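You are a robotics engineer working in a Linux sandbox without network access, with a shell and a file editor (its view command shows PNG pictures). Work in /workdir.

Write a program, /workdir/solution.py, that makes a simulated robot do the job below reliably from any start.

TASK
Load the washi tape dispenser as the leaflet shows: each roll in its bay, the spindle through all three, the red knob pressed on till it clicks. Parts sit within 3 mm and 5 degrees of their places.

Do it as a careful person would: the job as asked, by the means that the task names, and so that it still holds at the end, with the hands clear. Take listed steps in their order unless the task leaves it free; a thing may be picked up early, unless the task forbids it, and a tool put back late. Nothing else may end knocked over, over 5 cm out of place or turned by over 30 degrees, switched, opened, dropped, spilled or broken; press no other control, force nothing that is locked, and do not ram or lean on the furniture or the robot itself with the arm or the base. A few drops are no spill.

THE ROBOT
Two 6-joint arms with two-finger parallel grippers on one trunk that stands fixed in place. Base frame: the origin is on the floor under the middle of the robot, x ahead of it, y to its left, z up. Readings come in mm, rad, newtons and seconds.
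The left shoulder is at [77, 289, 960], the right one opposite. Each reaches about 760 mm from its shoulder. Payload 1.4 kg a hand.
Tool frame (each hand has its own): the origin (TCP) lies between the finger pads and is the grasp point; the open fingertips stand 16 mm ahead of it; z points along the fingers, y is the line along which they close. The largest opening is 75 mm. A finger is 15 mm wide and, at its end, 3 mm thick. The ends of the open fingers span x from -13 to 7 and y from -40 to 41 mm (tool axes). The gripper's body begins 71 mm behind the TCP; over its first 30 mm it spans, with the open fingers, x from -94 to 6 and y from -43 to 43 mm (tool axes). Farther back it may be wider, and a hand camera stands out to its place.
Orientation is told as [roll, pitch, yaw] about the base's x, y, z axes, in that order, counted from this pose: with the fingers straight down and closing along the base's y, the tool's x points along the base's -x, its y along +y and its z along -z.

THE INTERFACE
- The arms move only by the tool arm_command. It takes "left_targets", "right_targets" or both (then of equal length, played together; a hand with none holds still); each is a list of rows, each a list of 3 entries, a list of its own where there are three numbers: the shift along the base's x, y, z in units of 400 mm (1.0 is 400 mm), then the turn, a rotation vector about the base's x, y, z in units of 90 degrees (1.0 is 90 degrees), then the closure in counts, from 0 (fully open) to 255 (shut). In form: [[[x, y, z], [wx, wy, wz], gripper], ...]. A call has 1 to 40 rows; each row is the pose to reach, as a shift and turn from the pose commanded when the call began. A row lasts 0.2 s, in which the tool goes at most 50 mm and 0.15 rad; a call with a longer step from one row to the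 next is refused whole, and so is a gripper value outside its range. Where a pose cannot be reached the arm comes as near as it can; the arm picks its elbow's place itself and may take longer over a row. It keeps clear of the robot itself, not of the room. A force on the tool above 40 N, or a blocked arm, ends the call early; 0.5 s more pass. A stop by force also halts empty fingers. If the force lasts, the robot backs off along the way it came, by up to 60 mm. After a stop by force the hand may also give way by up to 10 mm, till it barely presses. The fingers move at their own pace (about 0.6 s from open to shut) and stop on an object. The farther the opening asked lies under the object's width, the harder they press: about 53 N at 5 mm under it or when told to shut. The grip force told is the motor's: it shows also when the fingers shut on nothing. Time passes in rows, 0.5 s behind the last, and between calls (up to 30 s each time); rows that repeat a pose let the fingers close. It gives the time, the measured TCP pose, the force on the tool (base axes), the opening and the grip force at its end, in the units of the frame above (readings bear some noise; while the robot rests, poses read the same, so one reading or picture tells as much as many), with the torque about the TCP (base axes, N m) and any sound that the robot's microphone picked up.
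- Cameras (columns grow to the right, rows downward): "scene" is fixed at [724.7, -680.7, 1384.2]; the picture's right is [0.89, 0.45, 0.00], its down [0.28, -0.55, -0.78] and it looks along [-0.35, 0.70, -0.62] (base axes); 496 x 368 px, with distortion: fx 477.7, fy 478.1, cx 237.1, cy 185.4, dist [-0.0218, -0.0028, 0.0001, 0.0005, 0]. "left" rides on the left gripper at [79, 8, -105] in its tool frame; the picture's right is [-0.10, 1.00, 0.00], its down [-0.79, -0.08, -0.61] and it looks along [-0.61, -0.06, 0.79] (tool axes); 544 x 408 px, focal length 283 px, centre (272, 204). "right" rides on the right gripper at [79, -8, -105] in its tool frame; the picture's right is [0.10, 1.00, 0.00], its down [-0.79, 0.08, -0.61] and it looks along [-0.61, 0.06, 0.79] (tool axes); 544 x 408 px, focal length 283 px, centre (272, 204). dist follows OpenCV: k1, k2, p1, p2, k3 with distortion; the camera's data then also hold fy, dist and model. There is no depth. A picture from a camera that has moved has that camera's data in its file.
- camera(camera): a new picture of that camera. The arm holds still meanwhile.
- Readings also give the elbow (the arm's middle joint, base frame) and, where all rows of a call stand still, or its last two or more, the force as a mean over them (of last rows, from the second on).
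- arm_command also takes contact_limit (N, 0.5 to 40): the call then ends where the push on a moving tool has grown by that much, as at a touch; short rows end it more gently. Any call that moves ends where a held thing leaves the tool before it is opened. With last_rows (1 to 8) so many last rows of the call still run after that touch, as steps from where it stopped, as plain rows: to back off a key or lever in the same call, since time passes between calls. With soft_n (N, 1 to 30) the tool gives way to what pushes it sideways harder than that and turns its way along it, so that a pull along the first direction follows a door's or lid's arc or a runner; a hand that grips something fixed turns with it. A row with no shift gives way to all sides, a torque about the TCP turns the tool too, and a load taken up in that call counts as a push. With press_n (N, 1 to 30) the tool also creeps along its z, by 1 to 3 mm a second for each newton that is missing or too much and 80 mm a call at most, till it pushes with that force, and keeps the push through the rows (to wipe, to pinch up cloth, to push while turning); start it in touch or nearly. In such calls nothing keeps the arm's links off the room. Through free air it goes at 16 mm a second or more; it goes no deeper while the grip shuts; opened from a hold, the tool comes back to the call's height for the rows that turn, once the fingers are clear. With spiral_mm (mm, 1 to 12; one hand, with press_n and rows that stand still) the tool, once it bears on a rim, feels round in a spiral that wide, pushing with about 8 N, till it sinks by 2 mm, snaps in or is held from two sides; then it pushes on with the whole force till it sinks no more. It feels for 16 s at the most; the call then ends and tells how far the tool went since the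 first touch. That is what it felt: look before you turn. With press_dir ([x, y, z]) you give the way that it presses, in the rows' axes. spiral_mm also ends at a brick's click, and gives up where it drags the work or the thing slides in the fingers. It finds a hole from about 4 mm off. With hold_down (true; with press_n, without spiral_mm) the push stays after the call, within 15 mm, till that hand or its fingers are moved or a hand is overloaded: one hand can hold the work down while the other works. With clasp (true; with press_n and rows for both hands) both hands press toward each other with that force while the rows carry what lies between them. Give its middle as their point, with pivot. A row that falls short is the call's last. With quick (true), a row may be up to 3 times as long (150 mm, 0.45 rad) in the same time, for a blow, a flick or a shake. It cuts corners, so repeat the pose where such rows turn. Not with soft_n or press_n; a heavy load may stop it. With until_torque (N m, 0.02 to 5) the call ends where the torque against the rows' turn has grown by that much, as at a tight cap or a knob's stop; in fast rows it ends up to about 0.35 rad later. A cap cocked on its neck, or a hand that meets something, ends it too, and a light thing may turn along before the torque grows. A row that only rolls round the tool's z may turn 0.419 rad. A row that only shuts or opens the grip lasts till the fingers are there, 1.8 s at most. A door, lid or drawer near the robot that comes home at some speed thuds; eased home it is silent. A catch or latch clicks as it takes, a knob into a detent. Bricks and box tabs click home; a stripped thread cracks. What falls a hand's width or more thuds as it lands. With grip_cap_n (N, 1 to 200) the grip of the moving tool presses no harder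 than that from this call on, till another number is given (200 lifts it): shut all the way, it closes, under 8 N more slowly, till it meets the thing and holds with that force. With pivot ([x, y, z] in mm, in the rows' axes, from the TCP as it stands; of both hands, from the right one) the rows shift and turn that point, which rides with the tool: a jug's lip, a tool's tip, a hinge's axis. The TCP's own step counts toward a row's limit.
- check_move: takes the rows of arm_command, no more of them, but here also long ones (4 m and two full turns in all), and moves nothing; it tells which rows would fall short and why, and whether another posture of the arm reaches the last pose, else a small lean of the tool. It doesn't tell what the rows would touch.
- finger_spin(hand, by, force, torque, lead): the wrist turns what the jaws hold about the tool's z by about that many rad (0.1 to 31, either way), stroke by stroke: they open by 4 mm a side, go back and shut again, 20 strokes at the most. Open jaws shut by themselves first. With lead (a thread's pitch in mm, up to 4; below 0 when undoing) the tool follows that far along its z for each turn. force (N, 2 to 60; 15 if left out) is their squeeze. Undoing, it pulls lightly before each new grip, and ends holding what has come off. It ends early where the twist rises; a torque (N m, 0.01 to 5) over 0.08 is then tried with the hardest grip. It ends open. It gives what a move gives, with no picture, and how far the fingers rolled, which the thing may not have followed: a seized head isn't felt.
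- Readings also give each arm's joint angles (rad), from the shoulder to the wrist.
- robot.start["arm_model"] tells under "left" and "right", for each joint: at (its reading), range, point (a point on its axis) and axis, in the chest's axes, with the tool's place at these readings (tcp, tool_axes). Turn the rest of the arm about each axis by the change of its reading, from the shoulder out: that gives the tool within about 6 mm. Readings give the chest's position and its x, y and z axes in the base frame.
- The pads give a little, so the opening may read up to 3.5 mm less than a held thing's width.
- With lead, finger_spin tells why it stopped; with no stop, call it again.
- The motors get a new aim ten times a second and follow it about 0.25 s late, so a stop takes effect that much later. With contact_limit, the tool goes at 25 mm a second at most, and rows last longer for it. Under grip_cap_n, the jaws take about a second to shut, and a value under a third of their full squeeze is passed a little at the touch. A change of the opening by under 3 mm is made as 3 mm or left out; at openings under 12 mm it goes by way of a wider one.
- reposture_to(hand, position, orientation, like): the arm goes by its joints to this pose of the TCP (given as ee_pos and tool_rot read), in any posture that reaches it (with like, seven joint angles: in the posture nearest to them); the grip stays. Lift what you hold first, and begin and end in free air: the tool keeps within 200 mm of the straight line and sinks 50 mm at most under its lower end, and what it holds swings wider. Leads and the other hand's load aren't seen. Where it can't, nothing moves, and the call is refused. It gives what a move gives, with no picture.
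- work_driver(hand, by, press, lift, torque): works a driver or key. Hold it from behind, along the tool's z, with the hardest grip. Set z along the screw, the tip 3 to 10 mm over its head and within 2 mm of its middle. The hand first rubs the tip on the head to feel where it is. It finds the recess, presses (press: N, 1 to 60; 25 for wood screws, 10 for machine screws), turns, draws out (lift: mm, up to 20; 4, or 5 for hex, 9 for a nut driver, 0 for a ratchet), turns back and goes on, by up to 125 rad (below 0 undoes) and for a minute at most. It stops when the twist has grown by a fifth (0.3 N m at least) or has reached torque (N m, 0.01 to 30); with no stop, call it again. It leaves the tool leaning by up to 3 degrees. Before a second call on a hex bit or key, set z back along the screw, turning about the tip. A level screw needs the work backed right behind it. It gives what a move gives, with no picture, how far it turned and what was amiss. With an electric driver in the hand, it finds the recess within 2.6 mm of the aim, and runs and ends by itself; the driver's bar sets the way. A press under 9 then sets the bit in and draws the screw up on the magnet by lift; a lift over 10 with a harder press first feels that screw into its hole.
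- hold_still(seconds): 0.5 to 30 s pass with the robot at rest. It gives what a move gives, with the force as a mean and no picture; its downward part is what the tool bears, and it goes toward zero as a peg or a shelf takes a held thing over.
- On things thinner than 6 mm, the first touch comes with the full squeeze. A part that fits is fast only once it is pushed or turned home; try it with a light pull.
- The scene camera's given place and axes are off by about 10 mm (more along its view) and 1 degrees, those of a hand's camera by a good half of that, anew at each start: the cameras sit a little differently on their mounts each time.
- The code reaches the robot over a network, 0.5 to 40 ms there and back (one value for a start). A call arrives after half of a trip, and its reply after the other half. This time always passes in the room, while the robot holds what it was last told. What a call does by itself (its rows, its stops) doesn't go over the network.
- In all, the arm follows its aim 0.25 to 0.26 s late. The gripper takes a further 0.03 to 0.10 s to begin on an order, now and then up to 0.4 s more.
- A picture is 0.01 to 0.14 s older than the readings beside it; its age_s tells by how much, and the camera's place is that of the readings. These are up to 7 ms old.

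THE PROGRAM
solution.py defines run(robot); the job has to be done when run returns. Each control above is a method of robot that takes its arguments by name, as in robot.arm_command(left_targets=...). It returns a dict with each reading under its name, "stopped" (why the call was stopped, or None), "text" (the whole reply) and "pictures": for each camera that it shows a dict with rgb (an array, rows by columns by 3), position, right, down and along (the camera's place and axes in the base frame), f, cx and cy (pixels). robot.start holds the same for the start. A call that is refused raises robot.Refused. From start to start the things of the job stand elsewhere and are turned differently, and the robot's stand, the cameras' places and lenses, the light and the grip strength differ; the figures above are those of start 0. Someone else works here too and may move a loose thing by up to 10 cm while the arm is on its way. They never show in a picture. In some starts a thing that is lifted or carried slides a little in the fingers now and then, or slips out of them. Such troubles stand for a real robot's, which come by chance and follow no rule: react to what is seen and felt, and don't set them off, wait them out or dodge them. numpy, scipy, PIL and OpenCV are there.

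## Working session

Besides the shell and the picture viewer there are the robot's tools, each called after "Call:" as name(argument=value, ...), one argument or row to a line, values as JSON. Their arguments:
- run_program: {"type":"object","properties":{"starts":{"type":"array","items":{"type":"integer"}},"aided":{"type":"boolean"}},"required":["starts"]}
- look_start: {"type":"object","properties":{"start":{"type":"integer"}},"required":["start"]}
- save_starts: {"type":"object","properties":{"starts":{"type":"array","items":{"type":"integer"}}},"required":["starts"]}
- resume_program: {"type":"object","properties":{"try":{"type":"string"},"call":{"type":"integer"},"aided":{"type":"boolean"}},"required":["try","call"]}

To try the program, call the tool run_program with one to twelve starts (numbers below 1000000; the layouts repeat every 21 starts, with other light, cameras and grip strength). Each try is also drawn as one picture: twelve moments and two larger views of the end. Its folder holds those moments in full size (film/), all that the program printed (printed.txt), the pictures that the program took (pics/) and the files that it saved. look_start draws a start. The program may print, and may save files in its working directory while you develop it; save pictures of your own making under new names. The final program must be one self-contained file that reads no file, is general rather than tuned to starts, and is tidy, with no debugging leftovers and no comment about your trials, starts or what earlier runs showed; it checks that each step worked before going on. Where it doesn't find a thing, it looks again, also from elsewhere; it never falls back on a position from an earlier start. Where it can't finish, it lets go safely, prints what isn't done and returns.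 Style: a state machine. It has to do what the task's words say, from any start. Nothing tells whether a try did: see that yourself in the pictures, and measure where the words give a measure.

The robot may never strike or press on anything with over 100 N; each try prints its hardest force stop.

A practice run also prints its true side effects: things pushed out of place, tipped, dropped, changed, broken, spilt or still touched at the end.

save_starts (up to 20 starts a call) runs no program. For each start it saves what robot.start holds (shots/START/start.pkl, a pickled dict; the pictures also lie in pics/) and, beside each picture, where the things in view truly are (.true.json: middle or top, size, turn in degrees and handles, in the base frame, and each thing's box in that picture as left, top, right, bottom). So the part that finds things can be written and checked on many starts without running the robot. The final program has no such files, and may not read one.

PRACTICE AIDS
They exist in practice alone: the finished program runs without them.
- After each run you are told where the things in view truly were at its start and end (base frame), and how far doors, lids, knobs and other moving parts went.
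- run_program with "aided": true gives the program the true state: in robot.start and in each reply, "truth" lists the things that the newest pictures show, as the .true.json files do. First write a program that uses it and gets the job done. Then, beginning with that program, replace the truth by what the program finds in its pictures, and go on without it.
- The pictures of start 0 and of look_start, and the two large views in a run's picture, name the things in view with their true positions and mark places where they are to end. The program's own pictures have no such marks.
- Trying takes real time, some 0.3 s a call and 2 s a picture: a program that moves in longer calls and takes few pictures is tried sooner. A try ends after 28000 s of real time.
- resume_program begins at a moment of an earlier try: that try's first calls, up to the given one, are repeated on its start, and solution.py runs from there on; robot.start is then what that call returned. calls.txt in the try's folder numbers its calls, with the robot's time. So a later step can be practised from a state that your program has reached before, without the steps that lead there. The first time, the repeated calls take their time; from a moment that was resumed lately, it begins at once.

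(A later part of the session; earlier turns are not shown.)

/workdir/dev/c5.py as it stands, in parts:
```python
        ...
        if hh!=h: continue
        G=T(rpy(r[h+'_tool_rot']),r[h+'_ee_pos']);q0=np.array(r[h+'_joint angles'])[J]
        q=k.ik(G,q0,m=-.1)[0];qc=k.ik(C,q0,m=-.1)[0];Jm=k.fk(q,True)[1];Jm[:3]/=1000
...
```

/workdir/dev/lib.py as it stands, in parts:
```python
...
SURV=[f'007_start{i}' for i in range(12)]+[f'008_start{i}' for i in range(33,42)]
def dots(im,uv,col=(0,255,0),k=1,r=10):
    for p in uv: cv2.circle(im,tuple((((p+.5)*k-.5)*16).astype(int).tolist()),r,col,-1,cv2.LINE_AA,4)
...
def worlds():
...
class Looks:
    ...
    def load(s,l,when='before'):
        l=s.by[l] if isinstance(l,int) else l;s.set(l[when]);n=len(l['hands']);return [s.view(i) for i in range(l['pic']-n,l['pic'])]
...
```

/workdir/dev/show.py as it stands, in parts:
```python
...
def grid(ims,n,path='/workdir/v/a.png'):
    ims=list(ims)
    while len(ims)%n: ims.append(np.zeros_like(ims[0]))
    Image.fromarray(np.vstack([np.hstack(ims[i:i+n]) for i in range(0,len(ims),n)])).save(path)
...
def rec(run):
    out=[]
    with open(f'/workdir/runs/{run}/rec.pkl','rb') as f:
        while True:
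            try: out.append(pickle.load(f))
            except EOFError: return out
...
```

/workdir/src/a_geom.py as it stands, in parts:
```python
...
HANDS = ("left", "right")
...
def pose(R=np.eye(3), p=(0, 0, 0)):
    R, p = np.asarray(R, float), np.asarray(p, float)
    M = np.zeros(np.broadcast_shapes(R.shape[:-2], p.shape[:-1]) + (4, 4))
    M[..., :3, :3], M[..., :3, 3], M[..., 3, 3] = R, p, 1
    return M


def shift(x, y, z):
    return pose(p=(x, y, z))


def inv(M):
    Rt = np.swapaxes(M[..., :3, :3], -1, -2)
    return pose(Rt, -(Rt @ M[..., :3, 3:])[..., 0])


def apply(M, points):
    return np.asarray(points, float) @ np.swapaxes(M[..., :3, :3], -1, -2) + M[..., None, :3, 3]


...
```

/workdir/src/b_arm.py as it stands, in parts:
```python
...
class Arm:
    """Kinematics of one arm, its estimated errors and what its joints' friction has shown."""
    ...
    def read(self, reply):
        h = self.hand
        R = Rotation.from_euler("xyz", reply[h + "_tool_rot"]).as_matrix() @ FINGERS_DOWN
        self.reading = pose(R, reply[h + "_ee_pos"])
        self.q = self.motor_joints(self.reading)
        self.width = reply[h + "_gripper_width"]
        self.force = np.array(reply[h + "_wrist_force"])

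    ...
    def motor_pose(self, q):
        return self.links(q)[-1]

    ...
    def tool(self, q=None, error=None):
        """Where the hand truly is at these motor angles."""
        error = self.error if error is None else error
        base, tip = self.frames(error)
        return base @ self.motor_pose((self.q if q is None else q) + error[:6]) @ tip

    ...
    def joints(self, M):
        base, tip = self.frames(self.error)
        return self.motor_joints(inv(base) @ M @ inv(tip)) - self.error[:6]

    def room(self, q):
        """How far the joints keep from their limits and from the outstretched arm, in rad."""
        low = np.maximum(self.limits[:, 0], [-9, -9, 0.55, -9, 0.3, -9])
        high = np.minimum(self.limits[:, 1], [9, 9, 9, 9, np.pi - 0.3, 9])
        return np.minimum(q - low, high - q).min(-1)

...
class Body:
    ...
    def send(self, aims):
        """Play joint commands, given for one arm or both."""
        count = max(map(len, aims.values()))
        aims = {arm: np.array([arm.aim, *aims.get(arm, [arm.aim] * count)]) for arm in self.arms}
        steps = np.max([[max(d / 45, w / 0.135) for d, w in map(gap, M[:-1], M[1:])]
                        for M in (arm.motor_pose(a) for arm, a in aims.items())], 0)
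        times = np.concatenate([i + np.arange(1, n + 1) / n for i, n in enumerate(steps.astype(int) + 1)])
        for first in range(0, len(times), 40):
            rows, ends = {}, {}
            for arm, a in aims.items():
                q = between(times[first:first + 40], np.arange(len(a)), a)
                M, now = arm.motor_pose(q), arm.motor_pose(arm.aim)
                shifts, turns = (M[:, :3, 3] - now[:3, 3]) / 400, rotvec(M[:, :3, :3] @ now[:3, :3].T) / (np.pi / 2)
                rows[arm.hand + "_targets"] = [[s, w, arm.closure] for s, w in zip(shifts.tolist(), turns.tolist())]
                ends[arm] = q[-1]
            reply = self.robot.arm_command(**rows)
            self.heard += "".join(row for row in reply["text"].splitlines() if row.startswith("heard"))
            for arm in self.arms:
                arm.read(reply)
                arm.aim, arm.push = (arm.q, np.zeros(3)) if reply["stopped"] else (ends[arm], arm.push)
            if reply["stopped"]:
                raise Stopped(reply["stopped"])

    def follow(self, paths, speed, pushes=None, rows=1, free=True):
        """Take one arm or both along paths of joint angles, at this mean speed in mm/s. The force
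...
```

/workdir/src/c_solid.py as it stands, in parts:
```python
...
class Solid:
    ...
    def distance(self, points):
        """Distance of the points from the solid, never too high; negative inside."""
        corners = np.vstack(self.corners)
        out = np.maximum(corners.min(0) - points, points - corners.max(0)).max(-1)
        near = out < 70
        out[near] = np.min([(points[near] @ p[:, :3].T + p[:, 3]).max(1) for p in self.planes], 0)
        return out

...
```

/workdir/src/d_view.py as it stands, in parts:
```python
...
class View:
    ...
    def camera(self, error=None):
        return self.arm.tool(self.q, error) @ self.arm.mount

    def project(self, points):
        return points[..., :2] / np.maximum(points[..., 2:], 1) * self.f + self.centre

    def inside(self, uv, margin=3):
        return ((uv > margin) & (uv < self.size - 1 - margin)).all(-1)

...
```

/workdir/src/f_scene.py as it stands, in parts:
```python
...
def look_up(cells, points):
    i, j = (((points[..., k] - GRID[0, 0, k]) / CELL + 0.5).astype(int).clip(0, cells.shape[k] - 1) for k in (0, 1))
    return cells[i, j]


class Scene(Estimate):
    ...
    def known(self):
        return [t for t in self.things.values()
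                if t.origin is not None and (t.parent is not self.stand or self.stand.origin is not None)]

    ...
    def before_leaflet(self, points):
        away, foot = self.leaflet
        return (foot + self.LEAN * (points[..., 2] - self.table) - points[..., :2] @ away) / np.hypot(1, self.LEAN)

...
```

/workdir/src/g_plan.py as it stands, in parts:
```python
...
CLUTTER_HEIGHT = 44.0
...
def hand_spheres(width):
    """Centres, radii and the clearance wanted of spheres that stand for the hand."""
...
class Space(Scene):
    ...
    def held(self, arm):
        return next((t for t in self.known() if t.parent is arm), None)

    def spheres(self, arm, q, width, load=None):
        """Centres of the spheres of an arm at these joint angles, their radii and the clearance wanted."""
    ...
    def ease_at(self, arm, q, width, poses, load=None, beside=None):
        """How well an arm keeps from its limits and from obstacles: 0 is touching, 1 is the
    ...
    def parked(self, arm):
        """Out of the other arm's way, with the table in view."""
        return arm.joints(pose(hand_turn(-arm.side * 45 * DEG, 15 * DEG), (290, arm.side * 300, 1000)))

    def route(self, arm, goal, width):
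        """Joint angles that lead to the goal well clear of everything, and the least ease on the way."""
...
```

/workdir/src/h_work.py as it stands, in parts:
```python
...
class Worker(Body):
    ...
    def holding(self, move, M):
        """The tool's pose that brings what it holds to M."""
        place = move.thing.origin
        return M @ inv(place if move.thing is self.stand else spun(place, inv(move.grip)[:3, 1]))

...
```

```bash
cd /workdir/runs && awk '$1+0>=258 && $1+0<=290' 021_start27/log.txt | cut -c1-220; echo; awk '$1+0>=9 && $1+0<=12' 021_start27/log.txt | cut -c1-220;  grep -n "go " 021_start27/log.txt | tr '\n' ' '
```

```text
260     pic 116 l stand 0.71 
260     pic 116 l spindle 0.57 
260     pic 116 r stand 0.59 
260     pic 116 r spindle 0.75 
260 insert 0 1.0 [-0.3  0.1  0.1] [-57.   -0.2   0.1] [ 540.8 -178.5] -59.56600890883035
263   glide right 0 miss 2.8 [-2.7 -0.5 -0.4]
265     pic 118 l stand 0.74 
265     pic 118 l spindle 0.71 
265     pic 118 r stand 0.62 
265     pic 118 r spindle 0.54 
265 seated spindle [ 1.1 -0.3 -0.2] [-57.    0.   -0.1]
265 == STATE choose
265 CHECKPOINT choose
265 world sta(540,-178,737|-59) tea(534,-149,780|-59) pin(547,-171,780|-59) yel(560,-194,780|-59) spi(578,-225,780|120) kno(312,-72,747|28) table 738.4
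265 == STATE fetch knob left 2.3 load
265 CHECKPOINT fetch
265 go right 3 -0.1
266 TEXT ['stopped in row 20 (left hand): the arm was blocked (hand on the other arm); the commanded pose is now the measured one']
266 TROUBLE stopped in row 20 (left hand): the arm was blocked (hand on the other arm); the commanded pose is now the measured one
266 == STATE recover
266 CHECKPOINT recover
266 == STATE search
266 CHECKPOINT search
268 go left 4 -0.3
270 go right 1 2.0
272 judge stand [8.4 6. ]
272 judge teal [9.3 8.3]
272 judge pink [8.4 7.1]
272 judge yellow [7.6 6.5]
272 judge spindle [5.2 4.5]
272 judge knob []
272 == STATE choose
272 CHECKPOINT choose
272 world sta(540,-178,737|-59) tea(534,-149,780|-59) pin(547,-171,780|-59) yel(560,-194,780|-59) spi(578,-225,780|120) kno(312,-73,747|26) table 738.2
272 == STATE fetch knob left 2.2 load
272 CHECKPOINT fetch
272 go right 1 2.0
273 go left 1 2.0
276     pic 124 l knob 0.80 
276     pic 124 r stand 0.55 
276     pic 124 r teal 0.72 
276     pic 124 r spindle 0.46 LOW
276     pic 124 r knob 0.79 
277   glide left 0 miss 20.8 [ 3.3 -3.6 20. ]
277 TROUBLE something is in the way
277 == STATE recover
277 CHECKPOINT recover
278   glide left 0 miss 17.9 [ 1.9 -1.1 17.6]
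278 == STATE search
278 CHECKPOINT search
280 go left 1 2.0
282 go right 1 2.0
284 judge stand [7.  5.6 8.4 6.1]
284 judge teal [6.9 9.3 8.1]
284 judge pink [8.3 7. ]
284 judge yellow [8.  6.7]
284 judge spindle [4.1 4.2]
284 judge knob [7.7 7.8 6.7]
284 == STATE choose
284 CHECKPOINT choose
284 world sta(540,-178,736|-59) tea(534,-149,780|-59) pin(547,-171,779|-59) yel(560,-194,779|-59) spi(578,-225,779|120) kno(312,-73,747|10) table 738.0
284 == STATE fetch knob left 2.2 load
284 CHECKPOINT fetch
284 go right 1 2.0
285 go left 1 2.0
288     pic 130 l knob 0.79 
288     pic 130 r stand 0.54 
288     pic 130 r teal 0.74 
288     pic 130 r spindle 0.44 LOW
288     pic 130 r knob 0.78 
289   glide left 0 miss 21.3 [ 5.7 -2.3 20.2]
289 TROUBLE something is in the way
289 == STATE recover
289 CHECKPOINT recover
290   glide left 0 miss 15.7 [ 2.7 -0.1 15.3]
290 == STATE search
290 CHECKPOINT search

  9 find stand 0.69 [ 555. -175.  740.] [ 0.9 -0.3  0. ]; 0.69 [ 587. -175.  740.] [ 1.  -0.3  0. ]; 0.69 [ 583. -143.  740.] [ 1.  -0.2  0. ];
  9 find teal 0.60 [492. -38. 748.] [ 0. -0. -1.];
  9 find pink 0.59 [409.   9. 744.] [ 0. -0. -1.];
  9 find yellow 0.58 [ 389. -148.  748.] [ 0. -0. -1.];
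  9 find spindle 0.69 [ 575. -345.  759.] [-0.8  0.6  0. ]; 0.62 [ 589. -366.  749.] [-0.8  0.6 -0.1]; 0.68 [ 566. -341.  759.] [-0.8  0.6  0. ]; 0.60 [ 574. -352.  749.] [-0.8  0.6 -0.1]; 0.62 [ 586. -351.  749.] [-0.8 
  9 find knob 0.71 [312. -75. 744.] [ 0.  0. -1.];
  9 == STATE choose
  9 CHECKPOINT choose
  9 world sta(572,-171,735|-19) tea(490,-41,745|48) pin(407,8,743|152) yel(388,-149,748|112) spi(574,-343,759|140) kno(311,-75,744|-14) table 735.1
  9 goal [ 540. -180.] -60 [] now -4.6 then -0.2
  9 == STATE fetch stand right 1.7 [ 540. -180.]
  9 CHECKPOINT fetch
  9 go left 2 0.0
 10 go right 1 2.0
15:  9 go left 2 0.0 16: 10 go right 1 2.0 38: 25 go right 1 2.0 58: 37 go right 1 1.0 74: 47 go right 2 1.1 75: 48 go left 2 -0.4 124: 73 go right 1 1.5 125: 74 go left 1 2.0 146: 88 go left 3 2.0 147: 89 go right 2 1.8 214:127 TROUBLE the pink roll doesn't go down into its bay 221:131 go right 3 1.7 235:133 go right 2 2.0 289:161 go right 2 1.7 290:162 go left 2 1.1 309:174 go left 2 1.1 310:175 go right 2 1.8 379:214 go left 3 -0.0 380:215 go right 1 2.0 397:226 go right 1 1.7 398:227 go left 3 -0.1 460:265 go right 3 -0.1 467:268 go left 4 -0.3 468:270 go right 1 2.0 480:272 go right 1 2.0 481:273 go left 1 2.0 494:280 go left 1 2.0 495:282 go right 1 2.0 507:284 go right 1 2.0 508:285 go left 1 2.0 521:292 go left 1 2.0 522:294 go right 1 2.0 534:296 go right 1 2.0 535:297 go left 1 2.0 548:304 go left 1 2.0 549:306 go right 1 2.0 561:308 go right 1 2.0 562:309 go left 1 2.0 575:316 go left 1 2.0 576:318 go right 1 2.0 588:320 go right 1 2.0 589:321 go left 1 2.0 602:328 go left 1 2.0 603:330 go right 1 2.0 615:332 go right 1 2.0 616:333 go left 1 2.0 629:340 go left 1 2.0 630:342 go right 1 2.0 642:344 go right 1 2.0 643:345 go left 1 2.0 656:352 go left 1 2.0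 657:354 go right 1 2.0 669:356 go right 1 2.0 670:357 go left 1 2.0 684:365 go left 1 2.0 685:367 go right 1 2.0 697:369 go right 1 2.0 698:370 go left 1 2.0 709:377 go left 1 2.0 710:379 go right 1 2.0 722:381 go right 1 2.0 723:382 go left 1 2.0 733:386 go left 3 -0.4 734:387 go right 1 2.0 
```

View /workdir/runs/021_start27/film.png

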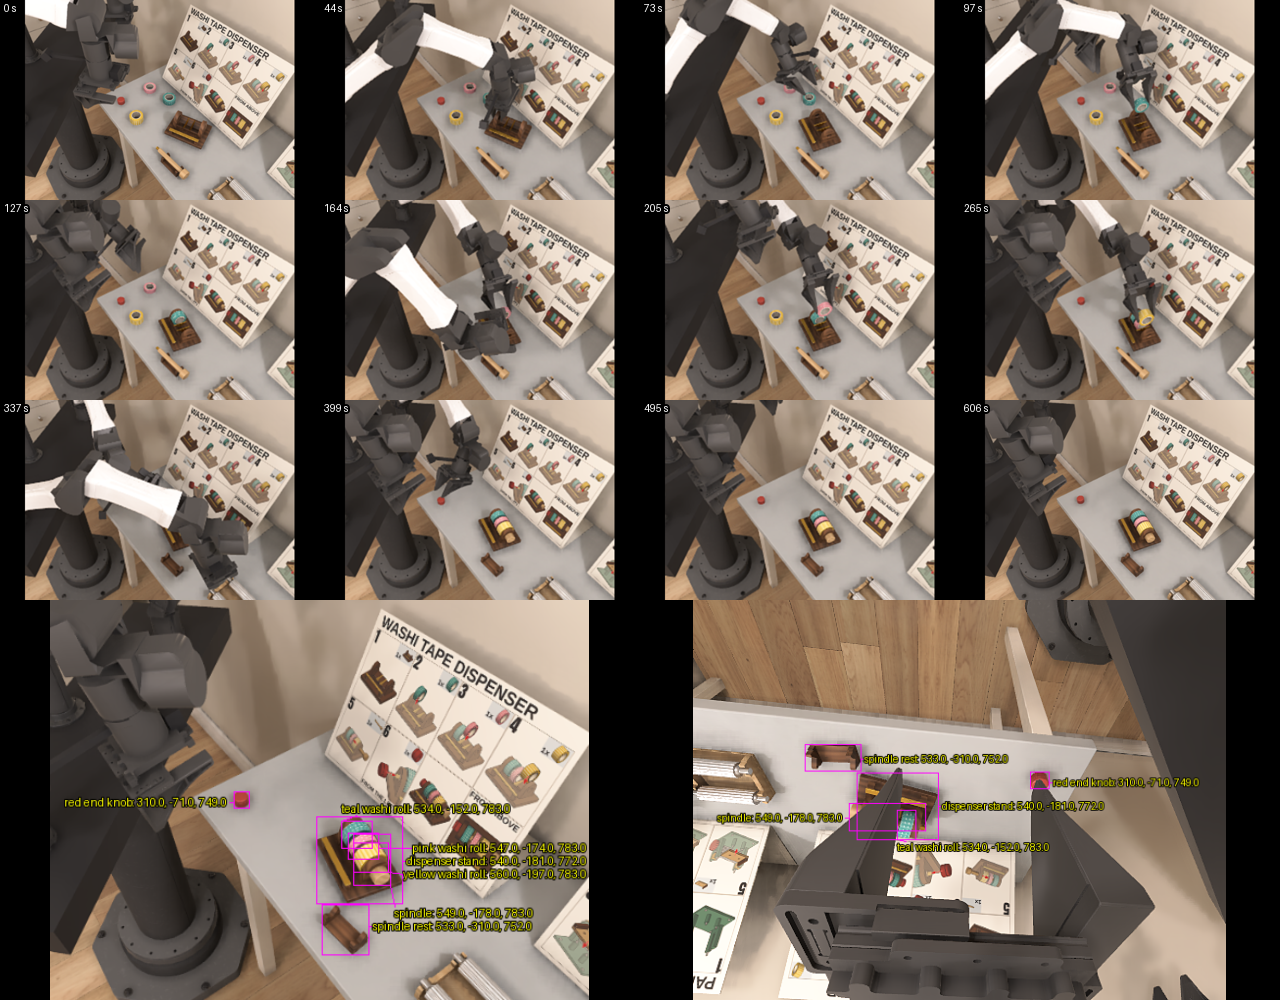

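```bash
cd /workdir/dev && export OMP_NUM_THREADS=1 OPENBLAS_NUM_THREADS=1 && cat > t4.py <<'E'
from lib import *
R=rec('021_start27')
st=R[0][2];arms=[Arm(st,h) for h in HANDS]
for i in (263,266,267,268,270,273,274):
    n,k,r=R[i];print(i,n)
    if n!='arm_command': continue
    for h in HANDS: print('  ',h,len(k[h+'_targets']),np.array(k[h+'_targets'][-1][0])*400,r[h+'_ee_pos'],r[h+'_tool_rot'],r[h+'_wrist_force'],r[h+'_elbow'],r[h+'_joint angles'])
print(R[266][2]['text'])
F=pickle.load(open('/workdir/runs/021_start27/follow.pkl','rb'))
np.set_printoptions(precision=3)
for f in F[-62:-40]:
    a=arms[HANDS.index(f[1])];print(f[1],'miss',(a.motor_pose(f[3])-a.motor_pose(f[4]))[:3,3].round(1),f[3]-f[4],'bias',f[6])
E
python t4.py
```

```text
263 arm_command
   left 8 [0. 0. 0.] [465.2, -211.0, 860.3] [-0.878, -0.438, 1.009] [0.8, -1.0, -0.2] [192.9, 98.0, 1102.8] [0.99, 0.998, 0.0, 1.117, 0.234, 2.171, 1.532]
   right 8 [-13.2  -8.7  42.2] [564.4, -232.4, 833.2] [0.353, -0.251, -1.023] [1.0, 0.0, 1.0] [254.0, -285.0, 1158.1] [0.075, 0.723, 0.0, 1.477, 0.515, 1.621, 1.042]
266 arm_command
   left 29 [0. 0. 0.] [366.7, -338.5, 1041.1] [-1.339, -0.278, 0.778] [-3.1, 5.9, 0.6] [148.2, 96.1, 1130.1] [1.164, 0.873, 0.0, 1.026, -0.084, 1.997, 1.388]
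   right 29 [-269.4  -70.8  167.6] [519.0, -254.3, 1063.5] [0.147, -0.698, -0.058] [-1.1, -1.0, -2.6] [152.8, -293.9, 1214.1] [0.066, 0.283, 0.0, 1.286, 0.864, 1.504, 0.094]
267 camera
268 camera
270 camera
273 arm_command
   left 11 [0. 0. 0.] [344.9, 140.0, 1014.4] [0.026, -0.396, -0.138] [-1.4, 0.0, -1.0] [86.2, 283.9, 1224.0] [0.553, 0.04, 0.0, 1.651, 1.096, 1.751, 0.387]
   right 11 [ -57.6 -160.1  -35.1] [272.1, -304.4, 988.7] [-0.071, -0.173, 0.901] [-1.5, -0.3, -0.8] [9.1, -304.2, 1214.0] [0.07, -0.274, 0.0, 2.012, 1.234, 1.494, -0.819]
274 arm_command
   left 19 [ -28.7 -210.6 -204. ] [317.3, -69.1, 808.6] [0.073, 0.592, 0.885] [1.1, -1.1, -0.6] [242.1, 156.0, 1117.0] [0.672, 0.932, 0.0, 1.386, 0.923, 0.981, 1.504]
   right 19 [0. 0. 0.] [272.2, -304.5, 988.7] [-0.071, -0.173, 0.901] [-0.3, -0.6, 0.1] [8.9, -303.2, 1214.2] [0.068, -0.274, 0.0, 2.012, 1.234, 1.492, -0.819]
t: 381.3
left_ee_pos: [366.7, -338.5, 1041.1]
left_tool_rot: [-1.339, -0.278, 0.778]
left_wrist_force: [-3.1, 5.9, 0.6]
left_wrist_torque: [-0.03, -0.13, 0.13]
left_gripper_width: 74.9
left_finger_force: 0.4
left_joint angles: [1.164, 0.873, 0.0, 1.026, -0.084, 1.997, 1.388]
left_elbow: [148.2, 96.1, 1130.1]
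right_ee_pos: [519.0, -254.3, 1063.5]
right_tool_rot: [0.147, -0.698, -0.058]
right_wrist_force: [-1.1, -1.0, -2.6]
right_wrist_torque: [0.1, -0.08, 0.22]
right_gripper_width: 75.0
right_finger_force: 0.0
right_joint angles: [0.066, 0.283, 0.0, 1.286, 0.864, 1.504, 0.094]
right_elbow: [152.8, -293.9, 1214.1]
left joints allow a turn about the tool's z of: [1.396, -0.524]
right joints allow a turn about the tool's z of: [1.92, -2.094]
chest position: [0.1, 0.2, 960.2]
chest axes: [[1.0, 0.0002, -0.0001], [-0.0002, 1.0, 0.0], [0.0001, 0.0, 1.0]]
stops so far: 1
stopped in row 20 (left hand): the arm was blocked (hand on the other arm); the commanded pose is now the measured one
left miss [ 4.2  0.5 14.4] [-0.041  0.016 -0.075  0.051 -0.073 -0.033] bias [ 0.     0.    -0.008  0.001  0.004  0.003]
right miss [19.3  0.9 12.9] [-0.018 -0.015 -0.017 -0.065  0.015 -0.028] bias [-0.001 -0.004  0.002 -0.003 -0.003 -0.001]
right miss [20.7  1.  11.9] [-0.063  0.04  -0.078 -0.005 -0.092 -0.044] bias [-0.001 -0.004  0.002 -0.003 -0.003 -0.001]
left miss [ 2.3 -0.  17. ] [-0.007 -0.07   0.063 -0.045 -0.015  0.038] bias [ 0.     0.    -0.008  0.001  0.004  0.003]
left miss [ 3.  -3.1 19.4] [-0.001 -0.082  0.075 -0.065 -0.01   0.039] bias [ 0.     0.    -0.008  0.001  0.004  0.003]
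left miss [ 1.6 -0.7 17. ] [-0.002 -0.074  0.06  -0.044 -0.004  0.037] bias [ 0.     0.    -0.008  0.001  0.004  0.003]
left miss [ 8.3 -2.6 14.4] [-0.038  0.023 -0.08   0.036 -0.07  -0.032] bias [ 0.     0.    -0.008  0.001  0.004  0.003]
right miss [22.1  0.4 16.2] [-0.022 -0.02  -0.023 -0.069  0.018 -0.031] bias [-0.001 -0.004  0.002 -0.003 -0.003 -0.001]
right miss [20.8  1.5 12.1] [-0.059  0.042 -0.079 -0.004 -0.09  -0.044] bias [-0.001 -0.004  0.002 -0.003 -0.003 -0.001]
left miss [ 2.3 -2.5 14.6] [-0.004 -0.066  0.067 -0.065 -0.019  0.043] bias [ 0.     0.    -0.008  0.001  0.004  0.003]
left miss [ 5.3 -1.8 19.5] [-0.004 -0.083  0.069 -0.059  0.002  0.039] bias [ 0.     0.    -0.008  0.001  0.004  0.003]
left miss [ 2.4  0.3 14.8] [-0.005 -0.064  0.053 -0.038 -0.004  0.035] bias [ 0.     0.    -0.008  0.001  0.004  0.003]
left miss [ 5.2 -2.4 14.2] [-0.033  0.013 -0.069  0.035 -0.068 -0.032] bias [ 0.     0.    -0.008  0.001  0.004  0.003]
right miss [19.8 -1.3 15.6] [-0.024 -0.029 -0.011 -0.07   0.014 -0.032] bias [-0.001 -0.004  0.002 -0.003 -0.003 -0.001]
right miss [20.   0.4 12.2] [-0.064  0.036 -0.076 -0.004 -0.09  -0.046] bias [-0.001 -0.004  0.002 -0.003 -0.003 -0.001]
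left miss [ 1.8 -0.6 17.7] [-0.006 -0.074  0.068 -0.052 -0.015  0.036] bias [ 0.     0.    -0.008  0.001  0.004  0.003]
left miss [ 4.1  0.2 12.1] [-0.009 -0.059  0.063 -0.057 -0.01   0.037] bias [ 0.     0.    -0.008  0.001  0.004  0.003]
left miss [-0.3  0.1 12.8] [-0.001 -0.068  0.067 -0.05  -0.005  0.039] bias [ 0.     0.    -0.008  0.001  0.004  0.003]
left miss [ 7.6 -0.9 14. ] [-0.041  0.018 -0.074  0.035 -0.07  -0.032] bias [ 0.     0.    -0.008  0.001  0.004  0.003]
right miss [20.9  2.3 16.3] [-0.016 -0.02  -0.023 -0.069  0.017 -0.023] bias [-0.001 -0.004  0.002 -0.003 -0.003 -0.001]
right miss [20.7  0.5 10.3] [-0.065  0.039 -0.071 -0.011 -0.092 -0.048] bias [-0.001 -0.004  0.002 -0.003 -0.003 -0.001]
left miss [ 5.3 -2.  20.5] [-0.008 -0.076  0.057 -0.049 -0.015  0.041] bias [ 0.     0.    -0.008  0.001  0.004  0.003]
```

```bash
cd /workdir/runs && awk '$1+0>=9 && $1+0<=92' 021_start29/log.txt | grep -v CHECKP | cut -c1-200 | head -120
```

```text
  9 find stand 0.66 [532.  36. 740.] [ 0.5 -0.9  0. ]; 0.66 [504.  49. 740.] [ 0.6 -0.8  0. ]; 0.66 [537.  50. 740.] [ 0.5 -0.9  0. ];
  9 find teal 0.66 [428. 164. 746.] [ 0.  0. -1.];
  9 find pink 0.62 [600. -82. 743.] [ 0.  0. -1.];
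  9 find yellow 0.65 [317.  47. 747.] [ 0. -0. -1.];
  9 find spindle 0.62 [ 539. -186.  748.] [-0.6  0.8 -0.1]; 0.70 [ 532. -186.  758.] [-0.6  0.8  0. ]; 0.59 [ 547. -201.  748.] [-0.6  0.8 -0.1]; 0.50 [ 484. -116.  748.] [ 0.6 -0.8 -0.1]; 0.50 [ 480.
  9 find knob 0.73 [389.  26. 743.] [ 0.  0. -1.]; 0.46 [390.  23. 748.] [0.6 0.8 0. ]; 0.53 [386.  23. 748.] [0.8 0.6 0. ];
  9 == STATE choose
  9 world sta(508,46,733|-55) tea(431,164,744|74) pin(603,-83,741|157) yel(313,45,746|167) spi(533,-187,757|126) kno(390,26,742|167) table 734.0
  9 goal [460.  60.] -60 [] now -1.5 then -0.1
  9 == STATE fetch stand left 1.7 [460.  60.]
  9 go right 1 2.0
 10 go left 1 2.0
 13     pic 8 l stand 0.69 
 13     pic 8 l teal 0.62 
 13     pic 8 l pink 0.60 
 13     pic 8 r stand 0.72 
 13     pic 8 r pink 0.65 
 13     pic 8 r yellow 0.61 
 13     pic 8 r spindle 0.65 
 14   glide left 0 miss 1.8 [-0.1  1.5 -0.9]
 15     pic 9 l stand 0.70 
 16   glide left 0 miss 0.6 [-0.6  0.   0.1]
 17     pic 10 l stand 0.67 
 18 clasp stand 11.8 [ 0.   0.7 -0.6  0.1  0.1 -0. ]
 20   glide left 0 miss 4.3 [ 2.1 -0.9  3.6]
 21     loosen stand left [-0.7  2.2 -6.6  2.6  0.1 -0. ]
 21     pic 11 l stand 0.74 
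 21 == STATE set_down
 21 go left 1 2.0
 24     pic 13 l stand 0.72 
 24     pic 13 l teal 0.62 
 24     pic 13 l pink 0.64 
 24     pic 13 r stand 0.74 
 24     pic 13 r pink 0.65 
 24     pic 13 r yellow 0.63 
 24     pic 13 r spindle 0.63 
 25   glide left 0 miss 4.3 [-0.8  0.6 -4.2]
 26   glide left 1 miss 3.0 [-0.9  1.  -2.6]
 27   glide left 2 miss 0.8 [ 0.7  0.  -0.5]
 28     pic 14 l stand 0.65 
 29   glide left 0 miss 4.5 [-0.5  0.2 -4.4]
 32   glide left 0 miss 3.4 [ 0.6 -0.2  3.3]
 33     pic 15 l stand 0.64 
 33 == STATE choose
 33 world sta(460,60,734|-59) tea(432,163,746|178) pin(604,-82,743|-164) yel(315,45,748|142) spi(535,-186,759|126) kno(391,26,744|-134) table 735.8
 33 == STATE fetch teal right 1.7 load
 33 go left 1 2.0
 34 go right 1 1.4
 37     pic 17 r stand 0.04 LOW
 37     pic 17 r teal 0.74 
 37     pic 17 r knob 0.83 
 37     pic 17 l yellow 0.73 
 37 find stand
 38   glide right 0 miss 0.9 [-0.1 -0.7 -0.5]
 39     pic 18 r teal 0.79 
 40   glide right 0 miss 2.4 [ 0.3  0.4 -2.3]
 41   glide right 1 miss 2.8 [-0.5 -0.8 -2.6]
 42   glide right 2 miss 2.2 [-1.2 -1.4 -1.1]
 43   glide right 3 miss 1.3 [-0.3 -0.6 -1. ]
 44     pic 19 r teal 0.82 
 45 clasp teal 46.2 [-0.2  1.   1.   0.1 -0.2 -0.2]
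 46   glide right 0 miss 7.6 [1.9 0.  7.3]
 47     pic 20 r teal 0.75 
 47 == STATE seat_roll
 47 go right 3 1.3
 48 go left 1 2.0
 51     pic 22 r stand -0.03 LOW
 51     pic 22 r teal 0.73 
 51     pic 22 r yellow 0.68 
 51     pic 22 r knob 0.70 
 51     pic 22 l stand -0.14 LOW
 51     pic 22 l teal 0.55 
 51 find stand
 52   glide right 0 miss 1.7 [ 0.4 -1.6 -0.2]
 53   glide right 1 miss 1.8 [ 0.5 -1.3 -1.1]
 54   glide right 2 miss 3.6 [ 1.8 -0.   3.1]
 55   glide right 3 miss 1.6 [ 0.2 -1.   1.3]
 57     pic 24 l stand -0.17 LOW
 57     pic 24 l teal 0.56 
 57     pic 24 r stand 0.10 LOW
 57     pic 24 r teal 0.73 
 57 TROUBLE the stand isn't where it was expected
 57 == STATE recover
 58   glide right 0 miss 7.3 [0.4 1.  7.2]
 58 == STATE search
 60 go left 1 2.0
 62 judge stand [-1.4  0.3 -0.8]
 62 find stand
 62 judge pink []
 62 judge yellow [6.9]
 62 judge spindle [7.4]
 62 judge knob [5.5 6.3]
 62 go left 1 2.0
 64 find stand
 64 judge pink [5.8]
 64 judge yellow [6.8 6.5]
 64 judge spindle [7.4]
 64 judge knob [5.5 6.3 9. ]
 64 == STATE choose
 64 world tea(457,83,840|120) pin(604,-83,744|-161) yel(314,45,749|113) spi(535,-186,760|126) kno(393,25,745|158) table 736.6
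 64 == STATE search
 66 go left 1 2.0
 68 find stand
 68 judge pink [5.9]
 68 judge yellow [6.5 6.7]
 68 judge spindle [7.5]
 68 judge knob [9.1 6.  6. ]
 68 go left 1 2.0
 70     loosen stand left [18.2 -2.5  1.6 -0.1 -0.3  0.6]
 70 find stand 0.52 [504.  -3. 737.] [ 0.5 -0.9  0. ];
 70 judge pink [6.2]
 70 judge yellow [6.6 6.7 6.5]
 70 judge spindle [7.5]
 70 judge knob [9.1 7.1 6.1 9.1]
 70 == STATE choose
 70 world sta(508,-11,736|-60) tea(458,83,840|120) pin(604,-83,744|-159) yel(314,45,749|121) spi(535,-187,760|126) kno(392,25,745|160) table 736.8
 70 == STATE go_on
 70 == STATE set_down
 70 go right 4 -0.7
 74     pic 34 r stand 0.67 
```

View /workdir/runs/021_start29/film.png

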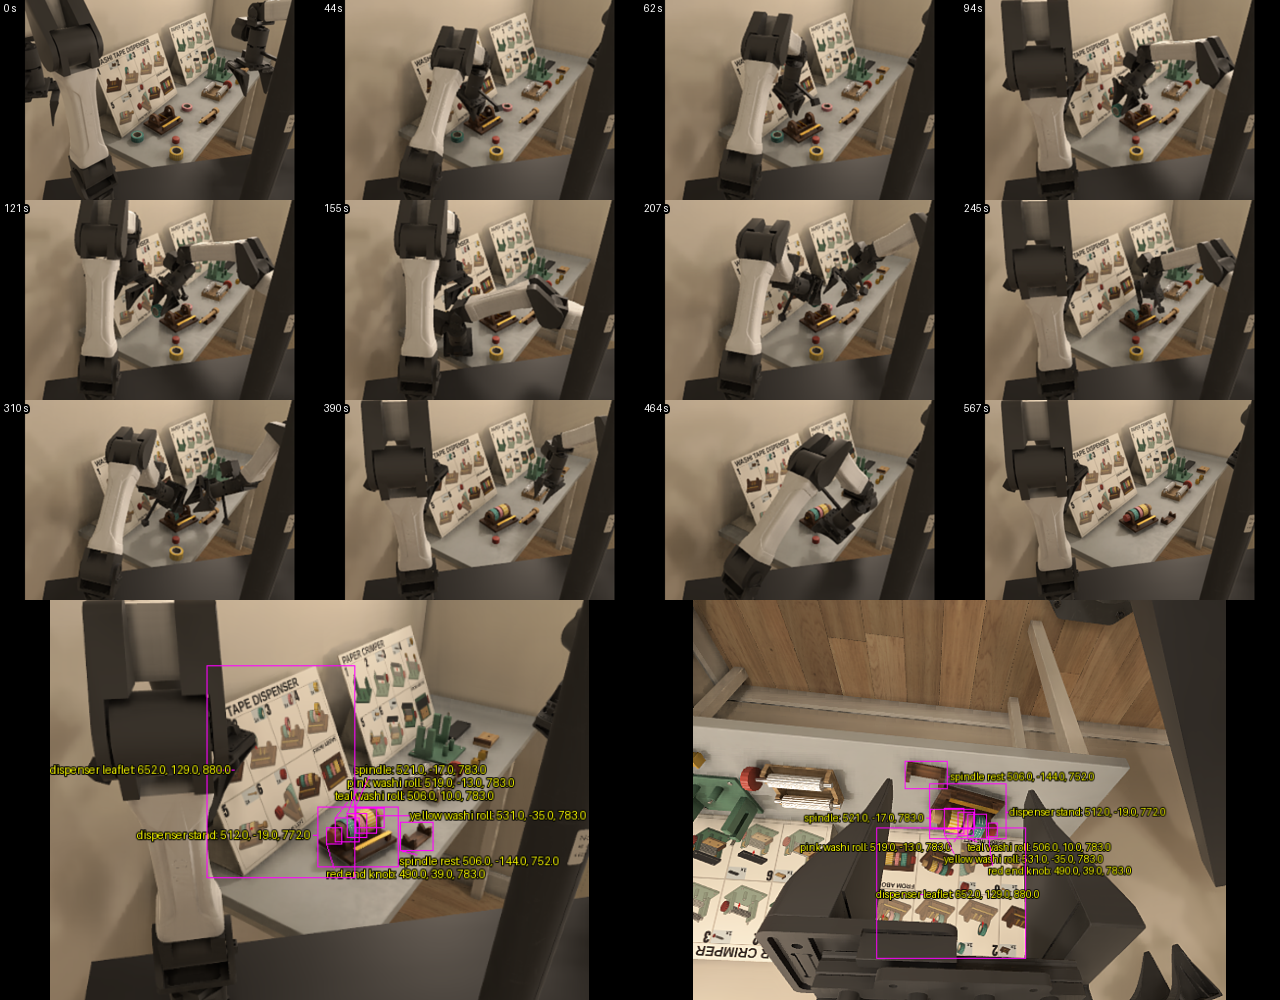

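```bash
cd /workdir/dev && export OMP_NUM_THREADS=1 OPENBLAS_NUM_THREADS=1 && cat keep.py && cat > r1.py <<'E'
# explain low-ease routes: replays a run's geometry from looks/checkpoints
from lib import *
import keep
def explain(w,arm,q,width,load=None):
    other=[a for a in w.arms if a is not arm][0]
    c,r,want=w.spheres(arm,q[None],width,load);c=c[0];n=len(hand_spheres(width))
    poses={t:None for t in w.known() if load and load in (t,t.parent)}
    name=lambda i,n,m:'hand%s'%hand_spheres(width)[i,:3].round() if i<n else 'load' if i<m-7 else ['wrist','motor','end','f1','f2','f3','elbow'][i-m+7]
    f=(w.distance(c,poses)-r)/want;i=f.argmin();h=c[i,2]-w.table
    d=dict(table=h,trunk=max(c[i,0]-125,c[i,2]-1000),leaf=w.before_leaflet(c[i])-10,clutter=max(look_up(w.open,c[i][None])[0]-6,h-CLUTTER_HEIGHT),**{t.name:t.solid.distance(apply(inv(w.pose(t)),c[i][None]))[0] for t in w.known() if t not in poses})
    th,sz,_=w.spheres(other,other.q[None],other.width);th=th[0];D=cdist(c,th)-sz-r[:,None];D[:,sz==0]=999;a,b=np.unravel_index(D.argmin(),D.shape)
    return 'room %.1f | %s-%s %.1f at %s| arms %s-%s %.1f'%(arm.room(q)/.12,name(i,n,len(c)),min(d,key=d.get),f[i],c[i].round(),name(a,n,len(c)),name(b,n,len(th)),(D.min()-10)/15)
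def job_at(run,call):
    return keep.load('/workdir/runs/%s/state_%03d.pkl'%(run,call),globals())
def show(w,arm,goal,width=75):
    path,least=w.route(arm,goal,width);load=w.held(arm);other=[a for a in w.arms if a is not arm][0]
    print(arm.hand,'least %.1f'%least,[arm.tool(q)[:3,3].round() for q in [arm.q,*path]],'other',other.tool()[:3,3].round())
    P=np.vstack([np.linspace(a,b,12) for a,b in zip([arm.q,*path],path)]);e=w.ease_at(arm,P,width,{t:None for t in w.known() if load and load in (t,t.parent)},load,[other.q]);print(e)
    print('  ',explain(w,arm,P[e.argmin()],width,load))
if __name__=='__main__':
    for run,c,h in [('021_start27',9,0),('021_start27',265,1),('021_start27',265,0),('021_start27',214,0),('021_start29',89,0),('021_start29',89,1),('021_start31',194,1)]:
        j=job_at(run,c);w=j.world;print(run,c);show(w,j.arms[h],w.parked(j.arms[h]))
    j=job_at('021_start29',70);w=j.world;m=j.move;show(w,m.arm,m.arm.joints(j.holding(m,shift(0,0,40)@m.end)),46)
E
python r1.py
```

```text
import pickle
NS={}
def new(name): return object.__new__(NS[name])
def dump(job,path,ns):
    class P(pickle.Pickler):
        def reducer_override(s,o):
            c=type(o)
            if not isinstance(o,type) and ns.get(c.__name__) is c and c.__name__ not in('Rotation','ConvexHull'):
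                d=dict(o.__dict__)
                if c.__name__=='View': d['cache']={}
                if 'robot' in d: d['robot']=None;d['views']=[]
                if 'hands' in d: d['hands']={}
                return new,(c.__name__,),d
            return NotImplemented
    with open(path,'wb') as f: P(f).dump(job)
def load(path,ns):
    NS.update(ns);return pickle.load(open(path,'rb'))Traceback (most recent call last):
  File "/workdir/dev/r1.py", line 22, in <module>
    j=job_at(run,c);w=j.world;print(run,c);show(w,j.arms[h],w.parked(j.arms[h]))
  File "/workdir/dev/r1.py", line 14, in job_at
    return keep.load('/workdir/runs/%s/state_%03d.pkl'%(run,call),globals())
           ~~~~~~~~~^^^^^^^^^^^^^^^^^^^^^^^^^^^^^^^^^^^^^^^^^^^^^^^^^^^^^^^^
  File "/workdir/dev/keep.py", line 17, in load
    NS.update(ns);return pickle.load(open(path,'rb'))
                         ~~~~~~~~~~~^^^^^^^^^^^^^^^^^
  File "/workdir/dev/keep.py", line 3, in new
    def new(name): return object.__new__(NS[name])
                          ~~~~~~~~~~~~~~^^^^^^^^^^
TypeError: object.__new__(Counter) is not safe, use Counter.__new__()
```

```bash
cd /workdir/dev && export OMP_NUM_THREADS=1 OPENBLAS_NUM_THREADS=1 && sed -i 's/def new(name): return object.__new__(NS\[name\])/def new(name): return NS[name].__new__(NS[name])/; s/not in(.Rotation.,.ConvexHull.)/not in("Rotation","ConvexHull","Counter")/' keep.py && python r1.py
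```

```text
021_start27 9
left least 0.0 [array([ 337.,  150., 1056.]), array([ 323.,  239., 1048.]), array([ 290.,  300., 1000.])] other [ 340. -150. 1044.]
[2.  2.  2.  2.  2.  2.  2.  2.  2.  2.  2.  2.  2.  2.  2.  2.  2.  2.  2.  2.  1.9 1.3 0.6 0. ]
   room 2.1 | hand[  1.  66. -67.]-leaf 0.0 at [ 324.  360. 1064.]| arms hand[-89. -66. -67.]-hand[  1.  66. -67.] 18.2
021_start27 265
right least -0.1 [array([ 568., -233.,  830.]), array([ 568., -233.,  960.]), array([ 427., -268., 1068.]), array([ 290., -300., 1000.])] other [ 460. -212.  862.]
[ 1.7  1.5  1.   0.7  0.5  0.1 -0.1 -0.1  0.2  0.6  1.2  1.8  1.8  2.   2.   1.7  1.4  1.3  1.7  2.   2.   1.6  1.3  1.   1.   1.1  1.2  1.2  1.   1.   1.3  1.6  1.9  2.   2.   2. ]
   room 6.0 | elbow-trunk 10.3 at [ 250. -287. 1165.]| arms hand[  79.    0. -105.]-hand[-89. -66. -67.] -0.1
021_start27 265
left least -0.1 [array([ 460., -212.,  862.]), array([ 411., -202.,  910.]), array([ 393., -125.,  952.]), array([ 230.,  300., 1030.]), array([ 290.,  300., 1000.])] other [ 568. -233.  830.]
[ 0.4  0.7  1.   1.2  1.5  1.7  2.   2.   2.   2.   2.   2.   2.   2.   2.   2.   2.   2.   2.   2.   2.   2.   2.   2.   2.   2.   2.   2.   2.   2.   2.   2.   2.   2.   1.7  0.7  0.7  0.9  1.
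  1.2  1.3  1.4  1.6  1.7  1.8  1.2  0.6 -0.1]
   room 2.2 | hand[  1.  66. -67.]-leaf -0.1 at [ 324.  360. 1065.]| arms hand[-89. -66. -67.]-hand[  79.    0. -105.] 28.0
021_start27 214
left least -0.0 [array([ 562., -187.,  832.]), array([ 430.,  145., 1043.]), array([ 230.,  300., 1030.]), array([ 290.,  300., 1000.])] other [ 532. -246.  820.]
[ 1.6  2.   2.   2.   2.   2.   2.   2.   2.   2.   2.   2.   2.   2.   2.   2.   2.   2.   2.   2.   2.   1.6  1.1  0.7  0.7  0.9  1.   1.1  1.3  1.4  1.5  1.7  1.8  1.3  0.6 -0. ]
   room 2.2 | hand[  1.  66. -67.]-leaf -0.0 at [ 324.  359. 1066.]| arms hand[-89. -66. -67.]-elbow 32.5
021_start29 89
left least -0.7 [array([401., 222., 933.]), array([401., 222., 963.]), array([ 401.,  222., 1003.]), array([ 398.,  226., 1008.]), array([ 290.,  300., 1000.])] other [428. 163. 803.]
[-0.7 -0.6 -0.6 -0.6 -0.5 -0.4 -0.4 -0.4 -0.4 -0.4 -0.3 -0.3 -0.3 -0.2 -0.1  0.   0.2  0.3  0.5  0.6  0.8  0.9  0.8  0.7  0.7  0.7  0.7  0.7  0.7  0.6  0.6  0.6  0.6  0.6  0.6  0.6  0.6  0.7  0.9
  0.9  1.   1.1  1.2  1.4  1.6  1.8  2.   2. ]
   room 3.0 | hand[  1.  66. -67.]-leaf 8.2 at [ 455.  261. 1000.]| arms hand[  7. -43.  -2.]-motor -0.7
021_start29 89
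right least -0.8 [array([428., 163., 803.]), array([391., 116., 833.]), array([359.,  77., 893.]), array([ 290., -300., 1000.])] other [401. 222. 933.]
[-0.7 -0.5 -0.2  0.1  0.4  0.4  0.3  0.2  0.1  0.1  0.2  0.3  0.3  0.3 -0.  -0.4 -0.7 -0.8 -0.8 -0.7 -0.4 -0.   0.4  0.8  0.8  1.2  2.   2.   2.   2.   2.   2.   2.   2.   2.   2. ]
   room 2.3 | f2-trunk 4.6 at [ 200.    2. 1097.]| arms hand[  79.    0. -105.]-hand[-89. -66. -67.] -0.8
021_start31 194
right least 0.5 [array([ 439., -179.,  814.]), array([ 398., -212.,  857.]), array([ 437., -243.,  890.]), array([ 290., -300., 1000.])] other [ 464. -140.  818.]
[0.5 0.6 0.8 1.1 1.3 1.7 2.  1.9 1.7 1.6 1.3 0.9 0.9 1.7 2.  2.  2.  2.  2.  2.  2.  2.  2.  2.  2.  2.  2.  2.  2.  2.  2.  2.  2.  2.  2.  2. ]
   room 2.7 | f2-trunk 4.4 at [ 219. -257. 1073.]| arms hand[-89. -13. -67.]-hand[  79.    0. -105.] 0.5
right least -0.7 [array([462.,  76., 846.]), array([360., -90., 900.]), array([360.,  79., 885.]), array([391., 118., 825.]), array([428., 165., 795.])] other [399. 221. 931.]
[ 2.   2.   2.   2.   2.   2.   2.   2.   2.   2.   2.   2.   2.   2.   2.   2.   2.   1.7  0.9  0.6  0.9  1.3  1.7  0.5  0.5  0.1 -0.2 -0.5 -0.7 -0.7 -0.6 -0.3  0.   0.4  0.4  0.5  0.5  0.4  0.3
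  0.3  0.4  0.5  0.6  0.3  0.  -0.3 -0.5 -0.7]
   room 2.3 | f1-trunk 4.5 at [ 221.   53. 1075.]| arms hand[  79.    0. -105.]-hand[-89. -52. -67.] -0.7
```

```bash
cd /workdir/dev && export OMP_NUM_THREADS=1 OPENBLAS_NUM_THREADS=1 && cat > t5.py <<'E'
from lib import *
W=worlds();K={**pickle.load(open('/workdir/dev/v5_0.pkl','rb')),**pickle.load(open('/workdir/dev/v5_1.pkl','rb'))}
ims=[]
for k in (6,4,9,0,8,17):
    run=[r for r in SURV if int(r[9:])%21==k][0];E,V,tr=K[run];away,foot=E.leaflet;al=np.array([-away[1],away[0]])
    print(k,away,foot,tr.get('leaflet',np.zeros((4,4)))[:2,3]@away-foot)
    v=[v for v in V if v.arm.hand=='left'][1];im=cv2.resize((255*(v.image/255)**.7).astype(np.uint8),None,fx=1.2,fy=1.2)
    for d,z,col in ((0,740,(255,0,0)),(100,740,(255,255,0)),(100,0,(0,255,0)),(200,0,(0,0,255))):
        P=np.array([[*(away*(foot+d)+al*t),z] for t in range(-900,1200,15)]);P=apply(inv(v.camera()),P);P=P[P[:,2]>30];uv=v.project(P);dots(im,uv[v.inside(uv)],col,1.2,18)
    ims.append(im)
grid(ims,3)
E
python t5.py
```

```text
6 [0.7 0.7] 389.8742351260668 70.79941424922583
4 [0.7 0.7] 483.55814456418284 73.15112994360902
9 [ 1. -0.] 631.9214830987128 76.6164241101917
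0 [0.7 0.7] 426.7038448703954 75.34196977205335
8 [0.7 0.7] 488.8518057550759 75.96859614868566
17 [ 1. -0.] 660.4317630168272 79.0857337159589
```

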